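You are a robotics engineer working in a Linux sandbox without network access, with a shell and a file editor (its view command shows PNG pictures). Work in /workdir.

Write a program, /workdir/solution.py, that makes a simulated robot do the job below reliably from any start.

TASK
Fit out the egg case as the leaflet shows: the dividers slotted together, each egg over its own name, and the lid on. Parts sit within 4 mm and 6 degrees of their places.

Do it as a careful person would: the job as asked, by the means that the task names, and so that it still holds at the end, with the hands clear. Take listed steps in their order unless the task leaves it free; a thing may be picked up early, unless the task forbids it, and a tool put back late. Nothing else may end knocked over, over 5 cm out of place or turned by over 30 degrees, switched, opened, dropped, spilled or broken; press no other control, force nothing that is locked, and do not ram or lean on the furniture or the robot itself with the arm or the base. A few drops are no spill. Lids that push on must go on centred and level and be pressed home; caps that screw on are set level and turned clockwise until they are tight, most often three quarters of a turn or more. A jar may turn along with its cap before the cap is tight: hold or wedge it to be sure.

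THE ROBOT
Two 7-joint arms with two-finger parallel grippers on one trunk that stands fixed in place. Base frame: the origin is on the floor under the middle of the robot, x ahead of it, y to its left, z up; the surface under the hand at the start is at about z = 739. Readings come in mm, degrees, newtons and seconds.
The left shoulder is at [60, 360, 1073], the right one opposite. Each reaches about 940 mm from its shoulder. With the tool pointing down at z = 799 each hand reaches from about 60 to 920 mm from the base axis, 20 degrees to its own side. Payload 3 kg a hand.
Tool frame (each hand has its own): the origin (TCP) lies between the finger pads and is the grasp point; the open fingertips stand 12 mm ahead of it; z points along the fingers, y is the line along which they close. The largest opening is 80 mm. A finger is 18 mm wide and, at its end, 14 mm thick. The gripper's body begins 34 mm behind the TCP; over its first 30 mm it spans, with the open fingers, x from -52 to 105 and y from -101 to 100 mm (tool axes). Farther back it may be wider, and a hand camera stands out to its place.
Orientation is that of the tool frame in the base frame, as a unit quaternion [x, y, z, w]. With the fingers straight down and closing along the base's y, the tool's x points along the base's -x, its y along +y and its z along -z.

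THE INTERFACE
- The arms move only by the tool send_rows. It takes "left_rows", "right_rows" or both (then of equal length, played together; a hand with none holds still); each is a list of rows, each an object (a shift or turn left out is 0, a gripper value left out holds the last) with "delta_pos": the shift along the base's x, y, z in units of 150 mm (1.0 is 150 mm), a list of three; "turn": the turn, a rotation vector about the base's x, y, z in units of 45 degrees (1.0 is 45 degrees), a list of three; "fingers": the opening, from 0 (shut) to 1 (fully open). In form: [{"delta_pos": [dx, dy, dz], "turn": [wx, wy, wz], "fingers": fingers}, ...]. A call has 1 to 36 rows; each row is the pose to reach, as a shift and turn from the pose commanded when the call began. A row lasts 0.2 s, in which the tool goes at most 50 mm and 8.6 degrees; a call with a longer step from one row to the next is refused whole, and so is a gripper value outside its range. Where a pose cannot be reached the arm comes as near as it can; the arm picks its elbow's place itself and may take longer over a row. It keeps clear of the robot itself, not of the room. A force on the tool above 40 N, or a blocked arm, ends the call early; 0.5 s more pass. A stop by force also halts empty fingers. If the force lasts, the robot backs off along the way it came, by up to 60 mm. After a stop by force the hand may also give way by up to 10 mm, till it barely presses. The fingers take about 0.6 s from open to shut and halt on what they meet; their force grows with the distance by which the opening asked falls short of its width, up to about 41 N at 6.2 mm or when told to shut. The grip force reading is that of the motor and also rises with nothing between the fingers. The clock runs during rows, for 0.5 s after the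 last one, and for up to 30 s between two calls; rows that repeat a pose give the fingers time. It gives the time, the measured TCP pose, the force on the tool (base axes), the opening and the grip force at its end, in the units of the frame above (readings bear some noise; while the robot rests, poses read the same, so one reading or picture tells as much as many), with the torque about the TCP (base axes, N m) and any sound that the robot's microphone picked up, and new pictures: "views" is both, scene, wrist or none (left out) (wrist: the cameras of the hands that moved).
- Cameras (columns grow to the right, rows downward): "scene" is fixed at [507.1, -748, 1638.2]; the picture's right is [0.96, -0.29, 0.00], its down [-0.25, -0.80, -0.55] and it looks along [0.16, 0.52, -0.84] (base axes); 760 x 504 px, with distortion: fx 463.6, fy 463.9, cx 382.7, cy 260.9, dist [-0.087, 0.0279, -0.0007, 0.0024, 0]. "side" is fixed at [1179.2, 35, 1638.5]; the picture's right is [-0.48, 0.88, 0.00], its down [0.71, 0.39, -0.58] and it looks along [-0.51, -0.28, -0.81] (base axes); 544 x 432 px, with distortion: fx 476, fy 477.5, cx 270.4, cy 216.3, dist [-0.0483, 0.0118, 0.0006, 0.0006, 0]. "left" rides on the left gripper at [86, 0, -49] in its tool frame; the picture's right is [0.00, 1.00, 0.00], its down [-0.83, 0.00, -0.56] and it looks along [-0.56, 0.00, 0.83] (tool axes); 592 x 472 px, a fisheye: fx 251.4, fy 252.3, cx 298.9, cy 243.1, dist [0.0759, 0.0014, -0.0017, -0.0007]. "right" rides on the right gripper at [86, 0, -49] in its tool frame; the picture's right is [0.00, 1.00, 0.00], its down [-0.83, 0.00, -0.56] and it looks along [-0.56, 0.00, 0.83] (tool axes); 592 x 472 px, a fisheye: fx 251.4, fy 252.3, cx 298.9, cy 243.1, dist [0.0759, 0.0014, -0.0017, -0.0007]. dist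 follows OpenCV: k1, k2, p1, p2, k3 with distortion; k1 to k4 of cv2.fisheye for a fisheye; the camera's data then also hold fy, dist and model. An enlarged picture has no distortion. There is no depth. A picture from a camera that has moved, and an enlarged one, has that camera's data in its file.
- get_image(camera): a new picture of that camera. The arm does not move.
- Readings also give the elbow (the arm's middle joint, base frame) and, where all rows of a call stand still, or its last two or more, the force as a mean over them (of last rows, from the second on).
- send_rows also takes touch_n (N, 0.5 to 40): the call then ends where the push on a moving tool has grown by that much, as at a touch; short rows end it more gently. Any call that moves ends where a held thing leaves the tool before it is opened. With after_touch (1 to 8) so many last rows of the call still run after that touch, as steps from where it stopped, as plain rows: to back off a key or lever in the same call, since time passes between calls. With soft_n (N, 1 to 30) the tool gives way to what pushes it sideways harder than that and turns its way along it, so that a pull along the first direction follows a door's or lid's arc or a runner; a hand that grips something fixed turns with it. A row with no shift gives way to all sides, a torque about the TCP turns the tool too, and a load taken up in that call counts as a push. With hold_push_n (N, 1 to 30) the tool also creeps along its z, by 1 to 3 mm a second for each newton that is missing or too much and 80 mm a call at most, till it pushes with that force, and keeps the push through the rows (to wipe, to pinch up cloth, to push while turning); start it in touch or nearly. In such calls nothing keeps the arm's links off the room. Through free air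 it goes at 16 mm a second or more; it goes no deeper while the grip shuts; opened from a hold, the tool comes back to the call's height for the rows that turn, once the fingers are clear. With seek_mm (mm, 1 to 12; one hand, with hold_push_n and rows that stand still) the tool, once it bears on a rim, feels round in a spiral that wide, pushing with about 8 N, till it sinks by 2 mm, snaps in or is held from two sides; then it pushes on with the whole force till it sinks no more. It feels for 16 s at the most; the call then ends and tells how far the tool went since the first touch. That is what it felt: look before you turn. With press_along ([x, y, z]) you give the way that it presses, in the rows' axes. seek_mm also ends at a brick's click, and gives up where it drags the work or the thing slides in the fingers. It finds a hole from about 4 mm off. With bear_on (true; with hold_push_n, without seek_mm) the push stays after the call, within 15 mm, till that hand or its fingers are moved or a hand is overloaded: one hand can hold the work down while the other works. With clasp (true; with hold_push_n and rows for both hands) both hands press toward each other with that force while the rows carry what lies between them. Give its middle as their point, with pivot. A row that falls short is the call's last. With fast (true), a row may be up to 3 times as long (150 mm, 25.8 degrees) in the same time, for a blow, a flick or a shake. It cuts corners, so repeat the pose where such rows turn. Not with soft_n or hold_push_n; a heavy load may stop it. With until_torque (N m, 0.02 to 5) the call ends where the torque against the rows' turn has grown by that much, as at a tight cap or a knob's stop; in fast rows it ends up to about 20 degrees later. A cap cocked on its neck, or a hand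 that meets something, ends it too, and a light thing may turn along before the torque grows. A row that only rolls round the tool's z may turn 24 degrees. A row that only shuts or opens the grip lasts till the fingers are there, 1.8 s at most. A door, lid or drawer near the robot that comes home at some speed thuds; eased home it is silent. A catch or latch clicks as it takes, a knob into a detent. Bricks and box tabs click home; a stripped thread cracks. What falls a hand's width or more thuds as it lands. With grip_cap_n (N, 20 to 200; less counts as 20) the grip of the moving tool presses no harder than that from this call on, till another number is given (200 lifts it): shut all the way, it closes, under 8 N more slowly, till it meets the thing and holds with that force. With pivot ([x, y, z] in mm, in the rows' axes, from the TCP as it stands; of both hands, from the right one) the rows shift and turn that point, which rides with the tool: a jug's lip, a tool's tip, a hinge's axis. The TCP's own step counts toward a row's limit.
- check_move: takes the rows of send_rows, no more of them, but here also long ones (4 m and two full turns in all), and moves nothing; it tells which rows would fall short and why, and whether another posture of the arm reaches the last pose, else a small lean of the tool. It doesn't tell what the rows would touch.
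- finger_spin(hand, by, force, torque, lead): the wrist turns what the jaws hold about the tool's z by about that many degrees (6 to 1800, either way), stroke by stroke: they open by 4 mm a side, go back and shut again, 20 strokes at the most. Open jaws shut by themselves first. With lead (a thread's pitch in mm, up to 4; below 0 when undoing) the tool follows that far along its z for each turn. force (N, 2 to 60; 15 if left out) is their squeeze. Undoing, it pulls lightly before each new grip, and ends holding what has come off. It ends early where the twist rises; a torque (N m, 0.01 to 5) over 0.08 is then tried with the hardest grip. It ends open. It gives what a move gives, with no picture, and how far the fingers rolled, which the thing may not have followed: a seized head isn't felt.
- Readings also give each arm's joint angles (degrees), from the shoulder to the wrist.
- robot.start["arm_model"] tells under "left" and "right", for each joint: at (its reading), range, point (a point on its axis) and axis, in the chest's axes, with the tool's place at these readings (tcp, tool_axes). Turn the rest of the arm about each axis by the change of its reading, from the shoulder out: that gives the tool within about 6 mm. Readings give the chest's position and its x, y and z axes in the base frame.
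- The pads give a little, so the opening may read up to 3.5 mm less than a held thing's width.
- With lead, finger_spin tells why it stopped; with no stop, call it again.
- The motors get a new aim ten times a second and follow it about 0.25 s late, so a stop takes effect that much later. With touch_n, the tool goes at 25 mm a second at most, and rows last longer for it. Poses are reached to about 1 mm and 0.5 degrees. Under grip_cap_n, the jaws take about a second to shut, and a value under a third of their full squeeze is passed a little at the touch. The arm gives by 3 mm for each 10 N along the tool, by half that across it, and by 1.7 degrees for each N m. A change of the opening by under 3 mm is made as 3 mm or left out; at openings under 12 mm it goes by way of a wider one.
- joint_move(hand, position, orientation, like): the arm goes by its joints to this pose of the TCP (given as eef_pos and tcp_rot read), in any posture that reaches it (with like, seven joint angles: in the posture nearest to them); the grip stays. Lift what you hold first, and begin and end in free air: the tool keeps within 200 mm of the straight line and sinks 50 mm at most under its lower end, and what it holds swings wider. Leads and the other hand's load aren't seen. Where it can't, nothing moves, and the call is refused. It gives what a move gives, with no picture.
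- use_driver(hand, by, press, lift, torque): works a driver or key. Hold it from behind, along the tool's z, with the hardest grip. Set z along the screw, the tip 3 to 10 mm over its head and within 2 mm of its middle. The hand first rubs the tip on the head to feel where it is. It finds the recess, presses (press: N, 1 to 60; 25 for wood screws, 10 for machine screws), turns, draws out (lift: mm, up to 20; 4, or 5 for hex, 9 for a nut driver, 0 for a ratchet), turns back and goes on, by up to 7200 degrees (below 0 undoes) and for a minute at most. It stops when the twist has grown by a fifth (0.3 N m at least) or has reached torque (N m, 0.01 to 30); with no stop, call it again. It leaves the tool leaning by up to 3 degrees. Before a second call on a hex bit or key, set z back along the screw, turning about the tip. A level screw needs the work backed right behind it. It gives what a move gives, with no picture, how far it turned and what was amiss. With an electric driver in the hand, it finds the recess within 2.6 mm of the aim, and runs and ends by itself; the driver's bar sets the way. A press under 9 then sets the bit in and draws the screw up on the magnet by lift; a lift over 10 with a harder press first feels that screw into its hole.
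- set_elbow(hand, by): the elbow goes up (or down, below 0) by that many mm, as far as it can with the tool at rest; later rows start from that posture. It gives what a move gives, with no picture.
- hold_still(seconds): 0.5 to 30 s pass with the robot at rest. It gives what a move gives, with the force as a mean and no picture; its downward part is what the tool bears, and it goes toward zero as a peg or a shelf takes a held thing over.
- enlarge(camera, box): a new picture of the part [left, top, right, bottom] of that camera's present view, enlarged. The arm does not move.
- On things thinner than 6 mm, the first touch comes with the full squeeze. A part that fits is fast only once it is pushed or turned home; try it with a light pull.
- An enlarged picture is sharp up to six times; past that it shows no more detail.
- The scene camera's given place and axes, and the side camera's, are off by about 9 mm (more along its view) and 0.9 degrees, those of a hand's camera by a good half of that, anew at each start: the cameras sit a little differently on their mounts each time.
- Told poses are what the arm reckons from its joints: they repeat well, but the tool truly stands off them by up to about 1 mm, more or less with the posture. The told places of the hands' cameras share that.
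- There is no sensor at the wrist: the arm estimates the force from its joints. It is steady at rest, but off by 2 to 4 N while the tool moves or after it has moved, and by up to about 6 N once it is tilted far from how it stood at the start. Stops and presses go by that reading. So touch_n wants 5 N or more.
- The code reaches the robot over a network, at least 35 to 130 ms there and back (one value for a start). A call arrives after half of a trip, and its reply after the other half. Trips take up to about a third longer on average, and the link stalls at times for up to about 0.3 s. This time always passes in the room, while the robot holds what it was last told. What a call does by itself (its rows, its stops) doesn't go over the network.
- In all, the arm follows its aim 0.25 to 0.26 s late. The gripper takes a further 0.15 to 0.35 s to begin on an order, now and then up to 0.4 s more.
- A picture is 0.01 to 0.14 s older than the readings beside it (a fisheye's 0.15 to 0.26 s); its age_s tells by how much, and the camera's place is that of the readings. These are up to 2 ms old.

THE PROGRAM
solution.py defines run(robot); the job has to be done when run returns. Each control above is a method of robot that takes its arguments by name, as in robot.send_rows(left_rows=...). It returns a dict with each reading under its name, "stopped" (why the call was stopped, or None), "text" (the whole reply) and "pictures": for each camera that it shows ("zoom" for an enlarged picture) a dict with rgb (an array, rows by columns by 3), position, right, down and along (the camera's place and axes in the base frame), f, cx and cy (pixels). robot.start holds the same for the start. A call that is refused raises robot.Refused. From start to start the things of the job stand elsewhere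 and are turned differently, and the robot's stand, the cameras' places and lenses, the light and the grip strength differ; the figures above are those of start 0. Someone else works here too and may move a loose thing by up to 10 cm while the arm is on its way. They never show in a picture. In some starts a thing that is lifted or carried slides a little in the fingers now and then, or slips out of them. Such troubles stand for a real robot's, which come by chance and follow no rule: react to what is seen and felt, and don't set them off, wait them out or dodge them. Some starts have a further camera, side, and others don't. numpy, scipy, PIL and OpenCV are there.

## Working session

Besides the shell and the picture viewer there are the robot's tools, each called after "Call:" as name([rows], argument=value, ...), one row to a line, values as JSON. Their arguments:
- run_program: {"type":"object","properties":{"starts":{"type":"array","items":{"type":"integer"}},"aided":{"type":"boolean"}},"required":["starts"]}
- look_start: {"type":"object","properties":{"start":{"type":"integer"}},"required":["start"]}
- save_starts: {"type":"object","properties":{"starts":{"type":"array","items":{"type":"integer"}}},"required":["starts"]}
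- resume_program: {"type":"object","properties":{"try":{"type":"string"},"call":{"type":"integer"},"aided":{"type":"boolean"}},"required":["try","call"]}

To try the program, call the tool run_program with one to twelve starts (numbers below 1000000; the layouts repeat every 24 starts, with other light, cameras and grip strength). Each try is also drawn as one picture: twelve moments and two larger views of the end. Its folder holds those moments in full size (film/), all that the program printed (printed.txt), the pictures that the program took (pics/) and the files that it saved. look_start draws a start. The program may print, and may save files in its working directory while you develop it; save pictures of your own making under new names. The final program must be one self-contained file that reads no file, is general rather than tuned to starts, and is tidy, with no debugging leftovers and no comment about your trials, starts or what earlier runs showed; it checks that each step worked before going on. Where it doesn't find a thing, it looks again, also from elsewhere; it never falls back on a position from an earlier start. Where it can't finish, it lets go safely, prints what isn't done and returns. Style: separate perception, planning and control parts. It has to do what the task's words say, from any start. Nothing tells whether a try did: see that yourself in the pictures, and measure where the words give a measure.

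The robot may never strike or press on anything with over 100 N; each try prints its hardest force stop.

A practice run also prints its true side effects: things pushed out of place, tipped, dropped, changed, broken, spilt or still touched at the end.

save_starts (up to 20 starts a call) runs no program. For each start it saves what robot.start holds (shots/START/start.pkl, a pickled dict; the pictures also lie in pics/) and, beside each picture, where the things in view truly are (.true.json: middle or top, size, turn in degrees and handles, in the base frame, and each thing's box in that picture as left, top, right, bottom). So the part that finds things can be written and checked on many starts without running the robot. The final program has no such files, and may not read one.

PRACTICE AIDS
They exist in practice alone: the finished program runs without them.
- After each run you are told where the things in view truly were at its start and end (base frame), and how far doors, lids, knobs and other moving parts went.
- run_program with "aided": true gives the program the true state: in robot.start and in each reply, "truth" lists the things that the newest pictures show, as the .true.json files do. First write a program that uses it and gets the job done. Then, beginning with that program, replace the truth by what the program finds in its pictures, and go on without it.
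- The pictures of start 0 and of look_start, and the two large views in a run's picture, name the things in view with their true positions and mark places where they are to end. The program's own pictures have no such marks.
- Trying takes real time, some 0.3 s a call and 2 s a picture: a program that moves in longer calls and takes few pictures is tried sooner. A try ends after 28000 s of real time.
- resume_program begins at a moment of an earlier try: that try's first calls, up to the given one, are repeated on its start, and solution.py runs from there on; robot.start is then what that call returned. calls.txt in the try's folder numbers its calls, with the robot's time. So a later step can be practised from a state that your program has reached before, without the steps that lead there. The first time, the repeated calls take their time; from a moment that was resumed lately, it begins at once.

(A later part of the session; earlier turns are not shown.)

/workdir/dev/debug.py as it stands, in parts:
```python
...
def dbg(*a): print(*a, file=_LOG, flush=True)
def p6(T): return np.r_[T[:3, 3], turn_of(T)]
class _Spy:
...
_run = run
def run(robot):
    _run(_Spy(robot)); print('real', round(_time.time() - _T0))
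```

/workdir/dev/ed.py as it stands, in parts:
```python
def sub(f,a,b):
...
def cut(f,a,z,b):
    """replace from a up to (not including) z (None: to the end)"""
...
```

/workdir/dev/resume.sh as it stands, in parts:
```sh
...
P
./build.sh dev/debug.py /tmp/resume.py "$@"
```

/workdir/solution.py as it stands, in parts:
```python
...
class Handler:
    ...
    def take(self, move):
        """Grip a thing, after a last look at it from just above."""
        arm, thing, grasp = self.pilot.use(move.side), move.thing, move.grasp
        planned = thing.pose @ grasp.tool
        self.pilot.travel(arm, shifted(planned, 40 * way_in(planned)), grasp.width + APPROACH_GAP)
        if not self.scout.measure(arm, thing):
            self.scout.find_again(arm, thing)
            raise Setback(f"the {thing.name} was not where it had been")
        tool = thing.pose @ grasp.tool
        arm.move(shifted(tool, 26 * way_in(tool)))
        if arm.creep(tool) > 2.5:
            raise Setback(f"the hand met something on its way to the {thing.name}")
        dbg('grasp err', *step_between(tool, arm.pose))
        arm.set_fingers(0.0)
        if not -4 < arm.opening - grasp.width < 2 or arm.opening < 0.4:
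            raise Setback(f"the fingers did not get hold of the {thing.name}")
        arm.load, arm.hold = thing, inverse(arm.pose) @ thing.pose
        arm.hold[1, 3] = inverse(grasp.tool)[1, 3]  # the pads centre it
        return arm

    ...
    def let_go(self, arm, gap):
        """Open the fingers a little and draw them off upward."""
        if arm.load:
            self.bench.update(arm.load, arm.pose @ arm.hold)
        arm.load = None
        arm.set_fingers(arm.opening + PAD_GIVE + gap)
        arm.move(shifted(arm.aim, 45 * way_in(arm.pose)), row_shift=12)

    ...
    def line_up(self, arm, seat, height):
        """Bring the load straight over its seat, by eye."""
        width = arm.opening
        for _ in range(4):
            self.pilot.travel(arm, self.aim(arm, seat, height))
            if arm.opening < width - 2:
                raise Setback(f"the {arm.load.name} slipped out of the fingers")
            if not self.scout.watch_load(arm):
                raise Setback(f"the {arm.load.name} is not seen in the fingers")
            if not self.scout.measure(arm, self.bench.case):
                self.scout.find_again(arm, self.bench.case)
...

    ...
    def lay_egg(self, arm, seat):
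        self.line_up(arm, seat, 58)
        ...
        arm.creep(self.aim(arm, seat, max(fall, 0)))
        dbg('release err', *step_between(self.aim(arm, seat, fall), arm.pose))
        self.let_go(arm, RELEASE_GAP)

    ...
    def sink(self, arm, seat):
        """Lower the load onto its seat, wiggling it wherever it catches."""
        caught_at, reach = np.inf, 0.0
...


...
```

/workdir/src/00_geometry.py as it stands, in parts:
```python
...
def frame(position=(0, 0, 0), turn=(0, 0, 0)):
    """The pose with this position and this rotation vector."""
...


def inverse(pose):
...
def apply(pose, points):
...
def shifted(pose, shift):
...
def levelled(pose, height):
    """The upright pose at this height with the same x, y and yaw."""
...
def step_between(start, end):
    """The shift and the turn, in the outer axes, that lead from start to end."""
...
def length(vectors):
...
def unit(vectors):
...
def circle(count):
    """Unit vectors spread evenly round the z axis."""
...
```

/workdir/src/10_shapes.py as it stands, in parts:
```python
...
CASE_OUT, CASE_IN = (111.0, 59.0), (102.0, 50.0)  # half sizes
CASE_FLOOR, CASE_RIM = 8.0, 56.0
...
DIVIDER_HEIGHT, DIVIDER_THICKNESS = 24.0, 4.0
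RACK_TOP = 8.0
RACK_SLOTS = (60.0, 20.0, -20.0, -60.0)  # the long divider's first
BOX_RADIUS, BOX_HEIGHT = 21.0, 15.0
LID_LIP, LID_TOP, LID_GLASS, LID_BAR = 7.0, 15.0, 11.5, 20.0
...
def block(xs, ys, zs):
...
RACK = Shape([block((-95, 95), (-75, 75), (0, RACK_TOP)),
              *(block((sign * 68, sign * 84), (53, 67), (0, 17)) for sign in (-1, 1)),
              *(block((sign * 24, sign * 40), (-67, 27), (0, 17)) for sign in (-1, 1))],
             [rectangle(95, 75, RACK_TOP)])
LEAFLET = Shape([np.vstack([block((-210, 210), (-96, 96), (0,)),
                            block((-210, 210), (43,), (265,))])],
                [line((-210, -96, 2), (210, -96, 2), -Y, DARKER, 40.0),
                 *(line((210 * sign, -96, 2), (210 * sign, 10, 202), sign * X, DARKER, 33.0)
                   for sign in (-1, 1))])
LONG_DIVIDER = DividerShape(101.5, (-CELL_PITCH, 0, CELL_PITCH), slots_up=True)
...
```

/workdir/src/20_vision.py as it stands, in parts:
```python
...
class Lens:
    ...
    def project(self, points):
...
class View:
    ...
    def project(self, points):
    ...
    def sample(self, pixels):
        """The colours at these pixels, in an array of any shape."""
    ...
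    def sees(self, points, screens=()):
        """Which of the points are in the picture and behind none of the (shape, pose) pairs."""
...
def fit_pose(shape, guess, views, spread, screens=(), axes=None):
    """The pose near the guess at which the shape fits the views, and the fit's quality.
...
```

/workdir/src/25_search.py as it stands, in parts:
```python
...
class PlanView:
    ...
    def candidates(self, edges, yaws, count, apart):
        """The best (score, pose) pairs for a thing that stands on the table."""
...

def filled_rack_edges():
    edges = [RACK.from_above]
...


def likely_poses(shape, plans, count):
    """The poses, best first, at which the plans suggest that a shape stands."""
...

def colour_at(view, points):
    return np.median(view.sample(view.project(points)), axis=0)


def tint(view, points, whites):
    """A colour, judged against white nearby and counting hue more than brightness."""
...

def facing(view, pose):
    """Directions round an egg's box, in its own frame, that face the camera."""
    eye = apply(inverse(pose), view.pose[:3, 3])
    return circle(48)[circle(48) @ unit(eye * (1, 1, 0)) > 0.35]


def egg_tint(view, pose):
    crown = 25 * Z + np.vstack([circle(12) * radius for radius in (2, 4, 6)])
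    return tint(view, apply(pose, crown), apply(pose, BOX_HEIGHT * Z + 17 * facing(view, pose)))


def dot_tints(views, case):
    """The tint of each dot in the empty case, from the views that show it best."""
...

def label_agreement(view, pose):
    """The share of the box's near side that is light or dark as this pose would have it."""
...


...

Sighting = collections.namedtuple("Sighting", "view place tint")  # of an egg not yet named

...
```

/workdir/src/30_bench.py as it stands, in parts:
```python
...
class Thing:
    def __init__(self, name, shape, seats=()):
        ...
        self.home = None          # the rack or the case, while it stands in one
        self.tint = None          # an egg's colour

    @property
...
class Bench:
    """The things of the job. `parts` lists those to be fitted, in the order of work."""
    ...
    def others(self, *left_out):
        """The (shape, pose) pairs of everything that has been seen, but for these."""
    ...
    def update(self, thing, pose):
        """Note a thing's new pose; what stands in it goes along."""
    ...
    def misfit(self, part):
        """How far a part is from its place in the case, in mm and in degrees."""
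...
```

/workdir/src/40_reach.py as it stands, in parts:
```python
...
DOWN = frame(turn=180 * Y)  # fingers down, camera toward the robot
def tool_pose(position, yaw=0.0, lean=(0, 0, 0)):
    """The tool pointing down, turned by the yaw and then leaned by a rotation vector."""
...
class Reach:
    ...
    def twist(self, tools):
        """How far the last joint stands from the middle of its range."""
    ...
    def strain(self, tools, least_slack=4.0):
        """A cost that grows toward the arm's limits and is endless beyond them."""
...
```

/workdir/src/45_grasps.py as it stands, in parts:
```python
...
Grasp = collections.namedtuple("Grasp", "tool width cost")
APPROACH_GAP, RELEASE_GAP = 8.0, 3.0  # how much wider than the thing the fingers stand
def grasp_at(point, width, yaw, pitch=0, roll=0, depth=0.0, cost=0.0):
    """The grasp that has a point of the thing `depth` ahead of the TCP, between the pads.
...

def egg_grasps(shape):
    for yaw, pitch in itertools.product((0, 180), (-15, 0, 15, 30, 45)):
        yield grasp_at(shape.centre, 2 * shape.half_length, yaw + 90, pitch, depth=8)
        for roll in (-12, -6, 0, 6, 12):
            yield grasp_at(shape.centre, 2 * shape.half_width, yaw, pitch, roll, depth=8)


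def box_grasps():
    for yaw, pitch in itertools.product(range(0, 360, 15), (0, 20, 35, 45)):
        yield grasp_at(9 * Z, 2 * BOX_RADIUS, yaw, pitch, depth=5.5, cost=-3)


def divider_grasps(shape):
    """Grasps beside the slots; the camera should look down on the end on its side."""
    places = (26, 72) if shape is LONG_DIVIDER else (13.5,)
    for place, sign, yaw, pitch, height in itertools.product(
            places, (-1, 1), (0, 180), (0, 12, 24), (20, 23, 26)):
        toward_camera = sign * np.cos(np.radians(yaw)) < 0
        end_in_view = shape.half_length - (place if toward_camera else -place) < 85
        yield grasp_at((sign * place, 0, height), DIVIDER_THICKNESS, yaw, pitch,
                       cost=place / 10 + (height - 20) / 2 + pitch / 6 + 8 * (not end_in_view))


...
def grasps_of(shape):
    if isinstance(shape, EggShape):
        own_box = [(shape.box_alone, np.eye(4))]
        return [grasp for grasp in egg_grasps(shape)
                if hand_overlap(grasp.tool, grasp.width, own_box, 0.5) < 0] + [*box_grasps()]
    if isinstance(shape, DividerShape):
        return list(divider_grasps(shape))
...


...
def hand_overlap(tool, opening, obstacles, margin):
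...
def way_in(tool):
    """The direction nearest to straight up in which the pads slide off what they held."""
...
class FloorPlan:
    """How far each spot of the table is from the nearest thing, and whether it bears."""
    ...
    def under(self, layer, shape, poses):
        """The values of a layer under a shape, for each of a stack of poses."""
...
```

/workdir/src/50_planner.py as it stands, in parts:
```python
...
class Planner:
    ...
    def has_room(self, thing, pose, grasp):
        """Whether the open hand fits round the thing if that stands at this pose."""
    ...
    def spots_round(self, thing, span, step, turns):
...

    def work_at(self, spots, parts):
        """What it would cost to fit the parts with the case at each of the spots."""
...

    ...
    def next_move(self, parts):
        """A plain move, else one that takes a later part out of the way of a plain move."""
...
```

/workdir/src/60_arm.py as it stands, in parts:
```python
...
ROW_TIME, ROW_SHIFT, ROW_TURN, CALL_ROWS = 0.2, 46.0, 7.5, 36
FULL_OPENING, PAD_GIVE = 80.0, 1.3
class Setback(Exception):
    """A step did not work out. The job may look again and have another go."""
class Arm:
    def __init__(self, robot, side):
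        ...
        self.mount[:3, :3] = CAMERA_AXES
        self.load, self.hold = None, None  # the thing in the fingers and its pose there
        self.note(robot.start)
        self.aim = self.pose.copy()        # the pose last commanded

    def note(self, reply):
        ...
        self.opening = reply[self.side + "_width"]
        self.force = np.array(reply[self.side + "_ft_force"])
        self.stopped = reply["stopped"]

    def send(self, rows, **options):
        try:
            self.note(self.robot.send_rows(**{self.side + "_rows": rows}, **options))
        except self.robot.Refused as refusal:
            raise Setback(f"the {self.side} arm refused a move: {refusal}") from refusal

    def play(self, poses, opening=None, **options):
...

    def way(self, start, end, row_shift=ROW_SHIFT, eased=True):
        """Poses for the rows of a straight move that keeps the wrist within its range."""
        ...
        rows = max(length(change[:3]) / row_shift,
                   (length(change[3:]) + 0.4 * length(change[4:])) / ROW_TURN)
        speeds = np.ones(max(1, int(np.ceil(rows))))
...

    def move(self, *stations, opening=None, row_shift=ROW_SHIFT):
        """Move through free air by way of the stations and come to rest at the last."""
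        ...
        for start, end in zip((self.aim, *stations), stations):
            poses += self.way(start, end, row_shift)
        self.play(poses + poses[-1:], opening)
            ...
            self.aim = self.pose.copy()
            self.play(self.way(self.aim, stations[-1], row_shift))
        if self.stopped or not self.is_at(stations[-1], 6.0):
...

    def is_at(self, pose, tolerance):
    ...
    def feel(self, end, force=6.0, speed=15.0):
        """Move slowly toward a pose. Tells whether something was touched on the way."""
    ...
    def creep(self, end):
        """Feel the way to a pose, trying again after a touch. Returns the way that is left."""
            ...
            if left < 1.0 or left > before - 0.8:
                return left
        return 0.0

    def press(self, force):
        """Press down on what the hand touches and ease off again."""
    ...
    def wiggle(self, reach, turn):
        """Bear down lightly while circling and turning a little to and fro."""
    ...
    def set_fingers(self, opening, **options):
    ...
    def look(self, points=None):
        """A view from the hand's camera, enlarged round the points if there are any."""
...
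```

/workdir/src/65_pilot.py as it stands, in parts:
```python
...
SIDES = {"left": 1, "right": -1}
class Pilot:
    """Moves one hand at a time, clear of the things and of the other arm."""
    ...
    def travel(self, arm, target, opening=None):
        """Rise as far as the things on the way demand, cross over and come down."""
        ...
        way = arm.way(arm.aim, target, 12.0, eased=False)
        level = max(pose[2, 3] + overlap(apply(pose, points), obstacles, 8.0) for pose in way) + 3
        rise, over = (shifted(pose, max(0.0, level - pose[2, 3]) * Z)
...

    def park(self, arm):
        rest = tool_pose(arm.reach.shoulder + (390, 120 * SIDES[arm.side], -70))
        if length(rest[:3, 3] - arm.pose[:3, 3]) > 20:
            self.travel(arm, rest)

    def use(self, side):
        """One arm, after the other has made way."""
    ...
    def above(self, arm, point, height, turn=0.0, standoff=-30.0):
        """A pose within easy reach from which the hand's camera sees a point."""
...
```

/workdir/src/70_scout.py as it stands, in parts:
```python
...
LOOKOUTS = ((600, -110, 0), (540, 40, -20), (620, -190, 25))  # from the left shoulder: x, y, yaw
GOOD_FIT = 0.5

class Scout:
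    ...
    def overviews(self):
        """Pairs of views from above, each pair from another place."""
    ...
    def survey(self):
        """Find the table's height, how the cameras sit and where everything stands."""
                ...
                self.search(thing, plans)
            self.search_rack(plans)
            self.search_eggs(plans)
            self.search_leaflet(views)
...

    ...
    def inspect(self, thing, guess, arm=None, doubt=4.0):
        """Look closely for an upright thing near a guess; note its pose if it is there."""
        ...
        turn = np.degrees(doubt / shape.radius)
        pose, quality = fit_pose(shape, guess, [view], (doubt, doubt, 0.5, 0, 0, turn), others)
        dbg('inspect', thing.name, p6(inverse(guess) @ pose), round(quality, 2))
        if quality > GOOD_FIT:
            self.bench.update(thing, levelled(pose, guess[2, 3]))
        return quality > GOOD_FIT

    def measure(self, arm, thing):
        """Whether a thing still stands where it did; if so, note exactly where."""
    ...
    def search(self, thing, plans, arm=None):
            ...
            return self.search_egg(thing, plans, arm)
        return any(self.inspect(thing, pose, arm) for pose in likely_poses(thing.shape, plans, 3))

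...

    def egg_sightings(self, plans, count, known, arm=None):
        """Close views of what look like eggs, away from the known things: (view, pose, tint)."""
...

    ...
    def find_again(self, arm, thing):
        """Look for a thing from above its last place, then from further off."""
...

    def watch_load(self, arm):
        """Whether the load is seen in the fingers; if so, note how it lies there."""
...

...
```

```bash
cd /workdir/dev && cat > e1.py <<'P'
from ed import *
# --- search
cut('src/25_search.py','def filled_rack_edges','def colour_at','''def likely_poses(shape, plans, count, contents=()):
    """The poses, best first, at which the plans suggest that a shape stands.

    `contents` lists (shape, offset) pairs of what stands in it.
    """
    edges, yaws = [shape.from_above], np.arange(-180, 0, 3)
    for inner, offset in contents:
        edges.append(inner.from_above[inner.from_above[:, 2] > 0] + np.r_[offset, np.zeros(7)])
    if isinstance(shape, EggShape):
        yaws = [0]
    elif shape is RACK:
        yaws = np.arange(-180, 180, 4)
    elif shape is LEAFLET:
        edges = [shape.fixed_edges]
    found = [each for plan in plans for each in plan.candidates(np.vstack(edges), yaws, count, 20)]
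    poses = []
    for _, pose in sorted(found, key=lambda each: -each[0]):
        if all(length(pose[:2, 3] - other[:2, 3]) > 20 for other in poses):
            poses.append(pose)
    return poses[:count]


''')
cut('src/25_search.py','def label_agreement','Sighting =','''def label_agreement(view, pose, screens):
    """How far what shows of the box's side is light and dark as this pose would have it."""
    around = circle(48)
    wall = apply(pose, BOX_RADIUS * around[:, None] + np.arange(4, 18)[:, None] * Z)
    slant = np.sum(unit(view.pose[:3, 3] - wall[:, 4]) * (around @ pose[:3, :3].T), axis=1)
    shown = (slant > 0.12) & view.sees(wall[:, 4], screens)
    if not shown.any():
        return 0.0
    cotton = colour_at(view, apply(pose, BOX_HEIGHT * Z + 17 * around[shown])).mean()
    light = view.sample(view.project(wall[shown])).mean(axis=2)
    black, label = np.median(light.min(axis=1)), np.percentile(light[:, :8], 70, axis=1)
    agrees = (label > black + 0.3 * (cotton - black)) == (around[shown, 1] < -0.64)
    return np.sum(2 * agrees - 1) / len(around)


def fit_egg(shape, place, view, screens):
    """The pose and fit quality of an egg that stands about there, turned any way."""
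    guesses = [place @ frame(turn=yaw * Z) for yaw in range(0, 360, 40)]
    agreement = np.array([label_agreement(view, guess, screens) for guess in guesses])
    fits = [fit_pose(shape, guess, [view], (3, 3, 0, 0, 0, 15), screens)
            for guess in itertools.compress(guesses, agreement > agreement.max() - 0.25)]
    return max(fits, key=lambda fit: fit[1] + 0.6 * label_agreement(view, fit[0], screens))


''')
sub('src/25_search.py','''def facing(view, pose):
    """Directions round an egg's box, in its own frame, that face the camera."""
    eye = apply(inverse(pose), view.pose[:3, 3])
    return circle(48)[circle(48) @ unit(eye * (1, 1, 0)) > 0.35]


def egg_tint(view, pose):
    crown = 25 * Z + np.vstack([circle(12) * radius for radius in (2, 4, 6)])
    return tint(view, apply(pose, crown), apply(pose, BOX_HEIGHT * Z + 17 * facing(view, pose)))
''','''def egg_tint(view, pose):
    eye = apply(inverse(pose), view.pose[:3, 3])
    near_side = circle(48)[circle(48) @ unit(eye * (1, 1, 0)) > 0.35]
    crown = 25 * Z + np.vstack([circle(12) * radius for radius in (2, 4, 6)])
    return tint(view, apply(pose, crown), apply(pose, BOX_HEIGHT * Z + 17 * near_side))
''')
# --- grasps
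cut('src/45_grasps.py','def egg_grasps','def box_grasps','''def egg_grasps(shape):
    """Grasps along and across the egg, each as deep as the box lets the fingertips go."""
    own_box = [(shape.box_alone, np.eye(4))]
    ways = [(2 * shape.half_length, 90, 0)]
    ways += [(2 * shape.half_width, 0, roll) for roll in (-12, -6, 0, 6, 12)]
    for (width, yaw, roll), flip, pitch in itertools.product(ways, (0, 180), range(-15, 46, 15)):
        for depth in range(4, 9):
            grasp = grasp_at(shape.centre, width, yaw + flip, pitch, roll, depth, 1.5 * (depth - 4))
            if hand_overlap(grasp.tool, width, own_box, 1.0) < 0:
                yield grasp
                break


''')
sub('src/45_grasps.py','''    """Grasps beside the slots; the camera should look down on the end on its side."""
    places = (26, 72) if shape is LONG_DIVIDER else (13.5,)
    for place, sign, yaw, pitch, height in itertools.product(
            places, (-1, 1), (0, 180), (0, 12, 24), (20, 23, 26)):
        toward_camera = sign * np.cos(np.radians(yaw)) < 0
        end_in_view = shape.half_length - (place if toward_camera else -place) < 85
        yield grasp_at((sign * place, 0, height), DIVIDER_THICKNESS, yaw, pitch,
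                       cost=place / 10 + (height - 20) / 2 + pitch / 6 + 8 * (not end_in_view))
''','''    """Grasps from the top; on a short divider they leave room for the long one."""
    places = (0, -26, 26, -72, 72) if shape is LONG_DIVIDER else (-13.5, 13.5)
    for place, yaw, pitch, height in itertools.product(places, (0, 180), (0, 12, 24), (20, 23, 26)):
        yield grasp_at((place, 0, height), DIVIDER_THICKNESS, yaw, pitch,
                       cost=abs(place) / 8 + (height - 20) / 2 + pitch / 6)
''')
sub('src/45_grasps.py','''        own_box = [(shape.box_alone, np.eye(4))]
        return [grasp for grasp in egg_grasps(shape)
                if hand_overlap(grasp.tool, grasp.width, own_box, 0.5) < 0] + [*box_grasps()]
''','''        return [*egg_grasps(shape), *box_grasps()]
''')
# --- arm
sub('src/60_arm.py','''        self.load, self.hold = None, None  # the thing in the fingers and its pose there
''','''        self.load, self.hold = None, None  # the thing in the fingers and its pose there
        self.load_width = None             # the opening at which they took it
''')
sub('src/60_arm.py','''        self.force = np.array(reply[self.side + "_ft_force"])
        self.stopped = reply["stopped"]

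    def send(self, rows, **options):
        try:
            self.note(self.robot.send_rows(**{self.side + "_rows": rows}, **options))
        except self.robot.Refused as refusal:
            raise Setback(f"the {self.side} arm refused a move: {refusal}") from refusal
''','''        self.joints = reply[self.side + "_joint angles"]
        self.stopped = reply["stopped"]

    def order(self, control, **arguments):
        """Use one of the robot's controls, and notice if the load was lost meanwhile."""
        try:
            self.note(control(**arguments))
        except self.robot.Refused as refusal:
            raise Setback(f"the {self.side} arm refused a move: {refusal}") from refusal
        if self.load and self.opening < self.load_width / 2:
            lost, self.load = self.load, None
            lost.pose, lost.astray = self.pose @ self.hold, True
            self.aim = self.pose.copy()
            raise Setback(f"the {lost.name} slipped out of the fingers")

    def send(self, rows, **options):
        self.order(self.robot.send_rows, **{self.side + "_rows": rows}, **options)

    def raise_elbow(self):
        """Go back to the plain posture, elbow on top, if the arm has strayed from it."""
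        if abs(self.joints[2]) > 35:
            bearing = float(self.reach.bearing(self.pose))
            self.order(self.robot.joint_move, hand=self.side, position=self.aim[:3, 3].tolist(),
                       orientation=Rotation.from_matrix(self.aim[:3, :3]).as_quat().tolist(),
                       like=[bearing, 10, 0, 110, 0, 60, bearing - float(self.reach.yaw(self.aim))])
            self.aim = self.pose.copy()
''')
sub('src/60_arm.py','''                return left
        return 0.0
''','''                return left
        return length((end - self.pose)[:3, 3])
''')
sub('src/65_pilot.py','''        rest = tool_pose(arm.reach.shoulder + (390, 120 * SIDES[arm.side], -70))
        if length(rest[:3, 3] - arm.pose[:3, 3]) > 20:
            self.travel(arm, rest)
''','''        """Take a hand aside, but not so near the shoulder that the upper arm tips back."""
        rest = tool_pose(arm.reach.shoulder + (560, 200 * SIDES[arm.side], -100))
        if length(rest[:3, 3] - arm.pose[:3, 3]) > 20:
            self.travel(arm, rest)
            arm.raise_elbow()
''')
sub('src/65_pilot.py','obstacles, 8.0) for pose in way) + 3','obstacles, 8.0) for pose in way) + 6')
sub('src/30_bench.py','''        self.tint = None          # an egg's colour
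''','''        self.astray = False       # whether it has fallen, and so may lie any way
        self.tint = None          # an egg's colour
''')
# --- scout
sub('src/70_scout.py','''(doubt, doubt, 0.5, 0, 0, turn), others)''','''(doubt, doubt, 1.2, 0, 0, turn), others)''')
sub('src/70_scout.py','''            self.bench.update(thing, levelled(pose, guess[2, 3]))
''','''            self.bench.update(thing, pose)
''')
sub('src/70_scout.py','''        dbg('inspect', thing.name''','''        if thing.is_egg and quality < 0.8:
            turned = fit_egg(shape, pose, view, others)
            if turned[1] > quality + 0.05:
                pose, quality = turned
        dbg('inspect', thing.name''')
sub('src/70_scout.py','''            self.search_rack(plans)
''','''            if bench.rack.pose is None:
                self.search_rack(bench.dividers, plans)
''')
cut('src/70_scout.py','''        return any(self.inspect(thing, pose, arm)''','''    def egg_sightings''','''        if self.bench.rack in (thing, thing.home):
            return self.search_rack(self.bench.contents(self.bench.rack), plans, arm)
        return any(self.inspect(thing, pose, arm) for pose in likely_poses(thing.shape, plans, 3))

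    def search_rack(self, dividers, plans, arm=None):
        """Find the rack with these dividers in it; the first of them tells its way round."""
        rack = self.bench.rack
        slots = [(0, RACK_SLOTS[self.bench.dividers.index(each)], RACK_TOP) for each in dividers]
        contents = [(divider.shape, slot) for divider, slot in zip(dividers, slots)]
        witness, offset = (dividers[0], frame(slots[0])) if dividers else (rack, np.eye(4))
        for pose, yaw in itertools.product(likely_poses(RACK, plans, 3, contents), (0, 180)):
            if self.inspect(witness, pose @ frame(turn=yaw * Z) @ offset, arm):
                rack.pose = witness.pose @ inverse(offset)
                for divider, slot in zip(dividers, slots):
                    divider.pose, divider.home = rack.pose @ frame(slot), rack
                return True
        return False

''')
cut('src/70_scout.py','''    def watch_load''',None,'''    def review(self):
        """Make sure of everything that is not in the case yet, fallen things first."""
        bench = self.bench
        next(self.overviews())
        loose = [bench.case, *(part for part in bench.parts if part.home is not bench.case)]
        missing = [thing for thing in loose if thing.astray or not self.measure(None, thing)]
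        for thing in sorted(missing, key=lambda thing: not thing.astray):
            self.find_again(self.pilot.use("left" if thing.pose[1, 3] > 0 else "right"), thing)

    def watch_load(self, arm):
        """Whether the load is seen in the fingers; if so, note how it lies there."""
        load = arm.load
        view = arm.look(apply(arm.pose @ arm.hold, load.shape.corners))
        firm = np.array((0.5, 0.3, 0.5, 0, 0.5, 0.8) if load.is_divider else (1, 0.6, 1, 1, 1, 2))

        def fit(slide, doubt):
            return fit_pose(load.shape, view.tool @ slide @ arm.hold, [view], firm + doubt,
                            self.bench.others(load), axes=view.tool)

        pose, quality = fit(np.eye(4), 0)
        slides = [frame(way * Z, turn * Y) for way in (0, 5) for turn in (0, -10, 10)]
        slid = max((fit(slide, (3, 0, 3, 0, 5, 0)) for slide in slides), key=lambda each: each[1])
        dbg('hold', load.name, *(f'{p6(inverse(view.tool) @ p @ inverse(arm.hold))} {q:.2f}' for p, q in ((pose, quality), slid)))
        if slid[1] > quality + 0.05:
            pose, quality = slid
        if quality > SURE_FIT:
            arm.hold = inverse(view.tool) @ pose
        load.pose = arm.pose @ arm.hold
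        return quality > SURE_FIT

    def check(self, arm, part):
        """Whether a part that was let go in the case sits at its place."""
        bench = self.bench
        if part is not bench.lid:
            self.measure(arm, bench.case)
        view = arm.look(apply(part.pose, part.shape.corners))
        turn = np.degrees(2 / part.shape.radius)
        doubt = (3, 3, 4, 3, 2, 2) if part is bench.lid else (2, 2, 1.5, turn / 2, turn / 2, turn)
        part.pose, quality = fit_pose(part.shape, part.pose, [view], doubt, bench.others(part))
        dbg('check', part.name, p6(inverse(bench.case.pose @ part.seats[0]) @ part.pose), round(quality, 2))
        if part is bench.lid:  # it hides the case, but lies this low only with its lip inside
            corners = apply(part.pose, block(*((-half, half) for half in CASE_OUT), (LID_LIP,)))
            return quality > SURE_FIT and abs(corners[:, 2] - bench.table - CASE_RIM).max() < 3.5
        shift, turn = bench.misfit(part)
        return quality > SURE_FIT and shift < 3.8 and turn < 5.5
''')
sub('src/70_scout.py','GOOD_FIT = 0.5','GOOD_FIT, SURE_FIT = 0.5, 0.6  # shares of a thing\'s edges that must be found')
# --- planner
sub('src/50_planner.py','''    def work_at(self''','''    def resting_place(self, thing, side, grasp):
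        """The nearest free spot at which a hand can set down what it holds."""
        plan = FloorPlan(self.bench, thing)
        spots, changes = self.spots_round(thing, 400, 16, np.arange(-90, 91, 15))
        room = plan.under(plan.room, thing.shape, spots).min(axis=1)
        costs = (self.reaches[side].strain(spots @ grasp.tool) + 300 / (room + 1)
                 + plan.under(plan.overhang, thing.shape, spots).max(axis=1) + length(changes) / 50)
        return next((spots[best] for best in np.argsort(costs)[:400]
                     if room[best] > 4 and self.has_room(thing, spots[best], grasp)), None)

    def work_at(self''')
P
python3 e1.py && cd .. && cat > src/75_handling.py <<'P'

# =============================================================================
# Control: taking, carrying and fitting things
# =============================================================================

OVER_RIM = 60.0  # how far above its seat a part is lined up


class Handler:
    def __init__(self, pilot, scout, bench):
        self.pilot, self.scout, self.bench = pilot, scout, bench

    def take(self, move):
        """Grip a thing, after a last look at it from just above."""
        arm, thing, grasp = self.pilot.use(move.side), move.thing, move.grasp
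        planned = thing.pose @ grasp.tool
        self.pilot.travel(arm, shifted(planned, 40 * way_in(planned)), grasp.width + APPROACH_GAP)
        seen, tool = self.scout.measure(arm, thing), thing.pose @ grasp.tool
        if not seen or length(step_between(planned, tool)[1]) > 15:
            raise Setback(f"the {thing.name} was not as it had been")
        arm.move(shifted(tool, 26 * way_in(tool)))
        if arm.creep(tool) > 2.5:
            raise Setback(f"the hand met something on its way to the {thing.name}")
        dbg('grasp err', *step_between(tool, arm.pose))
        self.grip(arm, thing, grasp)
        return arm

    def grip(self, arm, thing, grasp):
        arm.set_fingers(0.0)
        if not -4 < arm.opening - grasp.width < 2 or arm.opening < 0.4:
            raise Setback(f"the fingers did not get hold of the {thing.name}")
        arm.load, arm.load_width, arm.hold = thing, arm.opening, inverse(arm.pose) @ thing.pose
        arm.hold[1, 3] = inverse(grasp.tool)[1, 3]  # the pads centre it

    def pick_up(self, move):
        arm = self.take(move)
        move.thing.home, move.thing.astray = None, False
        arm.move(shifted(arm.aim, 15 * Z), row_shift=12)
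        return arm

    def let_go(self, arm, gap=APPROACH_GAP - 2):
        """Open the fingers a little and draw them off upward."""
        if arm.load:
            self.bench.update(arm.load, arm.pose @ arm.hold)
        arm.load = None
        arm.set_fingers(arm.opening + PAD_GIVE + gap)
        arm.move(shifted(arm.aim, 45 * way_in(arm.pose)), row_shift=12)

    def slide_case(self, move):
        arm = self.take(move)
        arm.move(levelled(move.goal, self.bench.case.pose[2, 3]) @ inverse(arm.hold), row_shift=8)
        self.let_go(arm)
        if not self.scout.measure(arm, self.bench.case):
            raise Setback("the case is not where it was let go")

    def set_down(self, arm, spot):
        """Stand the load on the table, feeling for it in case the load has slid."""
        thing, tool = arm.load, spot @ inverse(arm.hold)
        self.pilot.travel(arm, shifted(tool, 20 * Z))
        arm.creep(shifted(tool, -2 * Z))
        self.let_go(arm)
        if not self.scout.measure(arm, thing):
            thing.astray = True
            raise Setback(f"the {thing.name} does not stand where it was set down")

    def aim(self, arm, seat, height):
        return shifted(self.bench.case.pose @ seat @ inverse(arm.hold), height * Z)

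    def height(self, arm, seat):
        return arm.pose[2, 3] - self.aim(arm, seat, 0)[2, 3]

    def line_up(self, arm, seat, height):
        """Bring the load straight over its seat, by eye."""
        load, case = arm.load, self.bench.case
        for _ in range(4):
            target = self.aim(arm, seat, height)
            if arm.is_at(target, 25.0):
                arm.move(target)
            else:
                self.pilot.travel(arm, target)
            if not self.scout.watch_load(arm) or arm.opening < arm.load_width - 0.8:
                raise Setback(f"the {load.name} has shifted in the fingers")
            if load is not self.bench.lid and not self.scout.measure(arm, case):
                self.scout.find_again(arm, case)
            elif arm.is_at(self.aim(arm, seat, height), 4.0):
                dbg('miss', *step_between(self.aim(arm, seat, height), arm.pose))
                return
        raise Setback(f"the {load.name} could not be lined up")

    def fit(self, move):
        part, case = move.thing, self.bench.case
        seat = levelled(move.goal, part.seats[0][2, 3])
        if part.is_egg:
            arm = self.lay_egg(move, seat)
        elif part.is_divider:
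            arm = self.slot_in(move, seat)
        else:
            arm = self.put_lid_on(move, seat)
        part.pose, part.home = case.pose @ seat, case
        if not self.scout.check(arm, part):
            part.home, part.astray = None, True
            raise Setback(f"the {part.name} does not sit at its place")

    def lay_egg(self, move, seat):
        """Take an egg as far down into its cell as the fingers can go, and let it go there."""
        arm = self.pick_up(move)
        for _ in range(2):
            self.line_up(arm, seat, OVER_RIM)
            fall = 1.2 + hand_overlap(self.aim(arm, seat, 0), arm.opening + PAD_GIVE + RELEASE_GAP,
                                      self.bench.others(*self.bench.eggs), 0.8)
            dbg('fall', fall)
            if fall > move.goal[2, 3] - seat[2, 3] + 8:
                break
            arm.move(self.aim(arm, seat, OVER_RIM - 3))
            if arm.creep(self.aim(arm, seat, max(fall, 0))) < 2.5:
                dbg('release err', *step_between(self.aim(arm, seat, fall), arm.pose))
                if arm.opening < arm.load_width - 0.8:
                    break
                self.let_go(arm, RELEASE_GAP)
                return arm
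        raise Setback(f"the {move.thing.name} would not go in as it is held")

    def slot_in(self, move, seat):
        """A divider fits closely between the walls: it enters askew and is squared inside."""
        arm = self.pick_up(move)
        squared_at = 8 if move.thing.shape is LONG_DIVIDER else DIVIDER_HEIGHT + 5
        for _ in range(3):
            self.line_up(arm, seat, OVER_RIM)
            askew = seat @ frame(turn=-np.copysign(15, arm.reach.twist(arm.pose)) * Z)
            arm.move(self.aim(arm, askew, OVER_RIM - 3))
            if arm.creep(self.aim(arm, askew, squared_at)) < 2.5:
                arm.move(self.aim(arm, seat, squared_at), row_turn=2.0)
                if self.sink(arm, seat, 3.5):
                    arm.press(12)
                    self.let_go(arm)
                    return arm
            arm.move(shifted(arm.aim, (OVER_RIM - self.height(arm, seat)) * Z), row_shift=8)
        raise Setback(f"the {move.thing.name} would not go in")

    def put_lid_on(self, move, seat):
        """The lid hides the case from the hand that holds it, so that hand looks first."""
        arm, case = self.pilot.use(move.side), self.bench.case
        self.pilot.travel(arm, shifted(case.pose @ seat @ move.grasp.tool, 50 * Z), FULL_OPENING)
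        if not self.scout.measure(arm, case):
            raise Setback("the case was not as it had been")
        self.pick_up(move)
        for _ in range(2):
            self.line_up(arm, seat, 24)
            arm.move(self.aim(arm, seat, 20))
            if self.sink(arm, seat, 2.2):
                arm.press(26)
                dbg('pressed', self.height(arm, seat), SPY.last['stopped'])
                self.let_go(arm)
                return arm
            arm.move(self.aim(arm, seat, 24), row_shift=8)
        raise Setback("the lid would not go on")

    def sink(self, arm, seat, tolerance):
        """Lower the load onto its seat, wiggling it wherever it catches."""
        caught_at, reach = np.inf, 0.0
        while reach < 2.5:
            touched = arm.feel(self.aim(arm, seat, -6), speed=12)
            height = self.height(arm, seat)
            dbg('sunk', touched, round(height, 2), *step_between(self.aim(arm, seat, height), arm.pose))
            if height < tolerance:
                return touched
            caught_at, reach = height, 1.3 if height < caught_at - 4 else reach + 0.7
            if reach < 2.5:
                dbg('WIGGLE')
                arm.wiggle(reach, np.degrees(0.6 * reach / arm.load.shape.radius))
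        return False
P
cat > src/90_job.py <<'P'

# =============================================================================
# The job
# =============================================================================

STEPS_PER_PART = 10


class Job:
    def __init__(self, robot):
        self.bench = Bench()
        self.arms = {side: Arm(robot, side) for side in SIDES}
        self.planner = Planner(self.bench, {side: arm.reach for side, arm in self.arms.items()})
        self.pilot = Pilot(self.arms, self.bench)
        self.scout = Scout(self.pilot, self.bench)
        self.handler = Handler(self.pilot, self.scout, self.bench)

    def waiting(self):
        return [part for part in self.bench.parts if part.home is not self.bench.case]

    def advance(self, part):
        """Do the next thing that brings a part nearer to its place."""
        move = self.planner.next_move(self.waiting())
        if not move:
            raise Setback(f"no hand can bring the {part.name} to its place")
        dbg('== move', move.thing.name, move.side, move.fits, p6(move.grasp.tool @ DOWN), p6(move.goal))
        if move.fits:
            self.handler.fit(move)
        elif move.thing is self.bench.case:
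            self.handler.slide_case(move)
        else:
            self.handler.set_down(self.handler.pick_up(move), move.goal)

    def clear_hands(self):
        """Set down what is held and take both hands aside."""
        for arm in self.arms.values():
            if arm.load and arm.load is not self.bench.case:
                arm.load.pose = arm.pose @ arm.hold
                grasp = Grasp(inverse(arm.hold), arm.opening, 0.0)
                spot = self.planner.resting_place(arm.load, arm.side, grasp)
                if spot is None:
                    raise Setback(f"there is no room to set the {arm.load.name} down")
                self.handler.set_down(arm, spot)
            elif arm.pose[2, 3] < self.bench.table + 100:
                self.handler.let_go(arm)
            self.pilot.park(arm)

    def complete(self, part):
        """Get a part to its place, taking stock again after each setback."""
        in_order = True
        for _ in range(STEPS_PER_PART):
            try:
                if not in_order:
                    self.clear_hands()
                    self.scout.review()
                    in_order = True
                self.advance(part)
            except Setback as setback:
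                print(f"Setback: {setback}.")
                dbg('SETBACK', setback)
                dbg(abort(self, setback))
                in_order = False
            if part.home is self.bench.case:
                return
        raise Setback(f"the {part.name} could not be fitted")

    def run(self):
        try:
            self.scout.survey()
            for part in self.bench.parts:
                self.complete(part)
        except Setback as setback:
            print(f"Giving up: {setback}.")
        for _ in range(3):
            with contextlib.suppress(Setback):
                self.clear_hands()
                break
        undone = ", ".join(part.name for part in self.waiting())
        print(f"Not at their places: {undone}." if undone else "The egg case is fitted out.")


def run(robot):
    Job(robot).run()
P
cd dev && python3 - <<'P'
from ed import *
sub('src/60_arm.py','def way(self, start, end, row_shift=ROW_SHIFT, eased=True):','def way(self, start, end, row_shift=ROW_SHIFT, row_turn=ROW_TURN, eased=True):')
sub('src/60_arm.py','length(change[4:])) / ROW_TURN)','length(change[4:])) / row_turn)')
sub('src/60_arm.py','def move(self, *stations, opening=None, row_shift=ROW_SHIFT):','def move(self, *stations, opening=None, **pace):')
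sub('src/60_arm.py','self.way(start, end, row_shift)','self.way(start, end, **pace)')
sub('src/60_arm.py','stations[-1], row_shift))','stations[-1], **pace))')
sub('dev/debug.py','''    _run(_Spy(robot)); print('real', round(_time.time() - _T0))''','''    try: _run(_Spy(robot))
    except _Abort: print('aborted')
class _Abort(Exception): pass
def abort(job, setback):
    if any(t.astray for t in job.bench.things):
        for a in job.arms.values(): a.look()
        raise _Abort''')
P
cd .. && ./build.sh dev/debug.py && cd dev && time python3 t8.py 2>&1 | cut -c1-200 | tail -26
```

```text
1972 solution.py
11: lon:[CASE l0/113,172 [-108,-96,-9]]r0/43,91 mid:r0/81,103 lef:r0/120,81 rig:r0/159,122 dov:l0/68,126 plo:l0/223,94 thr:l0/142,159 roo:l12/120,91 nig:l0/287,133 gre:l0/241,167 sta:l0/244,99 kes:l16
12: lon:[CASE l0/98,191 [-132,-60,27]]r0/36,64 mid:r0/76,75 lef:r0/115,47 rig:r0/155,101 dov:l0/51,134 plo:l0/277,109 thr:l0/152,159 roo:l12/241,115 nig:l0/178,152 gre:l0/262,179 sta:l0/332,125 kes:l6
13: lon:[CASE r0/93,146 [-72,12,-27]]r0/80,92 mid:r0/121,104 lef:r0/160,85 rig:r0/199,120 dov:l0/47,112 plo:l0/193,78 thr:l0/113,147 roo:l12/174,72 nig:l0/138,115 gre:l0/234,151 sta:l0/274,80 kes:l6/5
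14: lon:[CASE l0/157,219 [-84,-24,9]]r0/66,71 mid:r0/107,82 lef:r0/146,53 rig:r0/185,109 dov:l15/52,203 plo:l0/299,137 thr:l0/161,188 roo:l12/115,143 nig:l0/115,180 gre:l0/207,207 sta:l0/255,153 kes:l
15: lon:[CASE r0/72,193 [-144,0,-18]]r0/160,145 mid:r0/198,156 lef:r0/237,126 rig:r0/276,183 dov:l15/36,119 plo:l0/201,53 thr:l0/67,102 roo:l12/68,60 nig:l0/48,97 gre:l0/134,123 sta:l0/194,70 kes:[KES
16: lon:[CASE r0/78,148 [-108,24,-27]]r0/172,132 mid:r0/205,135 lef:r0/242,85 rig:r0/279,185 dov:[DOVE l45/11,17 [-280,-300,0]]r0/268,103 plo:r15/47,164 thr:r0/109,56 roo:l12/53,31 nig:l15/61,72 gre:r
17: lon:[CASE l0/76,153 [-132,-72,18]]r0/79,91 mid:r0/120,103 lef:r0/159,79 rig:r0/198,123 dov:l0/81,104 plo:l0/298,74 thr:l0/192,134 roo:l12/272,74 nig:l0/122,114 gre:l0/229,146 sta:l0/253,83 kes:l30
18: lon:[CASE r0/79,172 [-108,0,27]]r0/75,97 mid:r0/116,108 lef:r0/155,81 rig:r0/194,133 dov:[DOVE l45/7,92 [-160,-20,60]]l0/68,81 plo:l0/209,55 thr:l15/39,126 roo:l12/132,62 nig:l0/158,99 gre:l0/146,
19: lon:[CASE l0/82,166 [-132,-60,27]]r0/7,61 mid:r0/47,74 lef:r0/87,57 rig:r0/126,87 dov:l0/94,125 plo:l0/307,91 thr:l0/181,161 roo:l12/206,83 nig:l0/98,127 gre:l0/207,163 sta:l0/273,91 kes:l0/33,201
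20: lon:r0/128,24 mid:r0/170,36 lef:r0/208,16 rig:r0/245,54 dov:l15/20,89 plo:l15/287,59 thr:l0/135,79 roo:l12/44,23 nig:l0/140,63 gre:l0/199,93 sta:l0/221,33 kes:l15/63,164 lid:r30/69,95  3
21: lon:[CASE r0/103,216 [-120,-24,-18]]r0/142,164 mid:r0/183,176 lef:r0/222,151 rig:r0/260,196 dov:l15/43,119 plo:l0/224,50 thr:l0/103,112 roo:l12/140,48 nig:l0/103,89 gre:l0/195,122 sta:l0/198,56 ke
22: lon:[CASE r0/68,221 [-156,-24,-9]]r0/140,167 mid:r0/181,180 lef:r0/220,158 rig:r0/259,198 dov:[DOVE l35/30,99 [-100,0,30]]l15/86,33 plo:l30/192,30 thr:r0/75,116 roo:[ROOK l0/44,65 [-80,-140,30]]r1
23: lon:[CASE r0/70,186 [-132,0,0]]r0/149,113 mid:r0/185,119 lef:r0/223,72 rig:r0/261,165 dov:l15/63,100 plo:l0/225,56 thr:l0/85,50 roo:l12/109,97 nig:l0/41,108 gre:l0/204,105 sta:l0/210,109 kes:l30/3
long divider 70 [(4, 0)]
middle short divider 32 [(4, 0)]
left short divider 32 [(4, 0)]
right short divider 32 [(4, 0)]
dove egg 9 [(31, 8), (31, 14)]
plover egg 9 [(40, 7), (40, 8), (40, 13)]
thrush egg 16 [(20, 33), (27, 33)]
rook egg 12 [(28, 23), (28, 27)]
nightjar egg 9 [(32, 8), (32, 13)]
grebe egg 9 [(36, 9), (36, 13)]
starling egg 20 [(22, 32), (22, 33), (30, 32), (30, 33)]
kestrel egg 40 [(27, 28), (27, 32), (27, 33), (37, 32)]
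lid 120 [(22, 41)]
real	1m29.355s
user	1m28.458s
sys	0m1.041s
```

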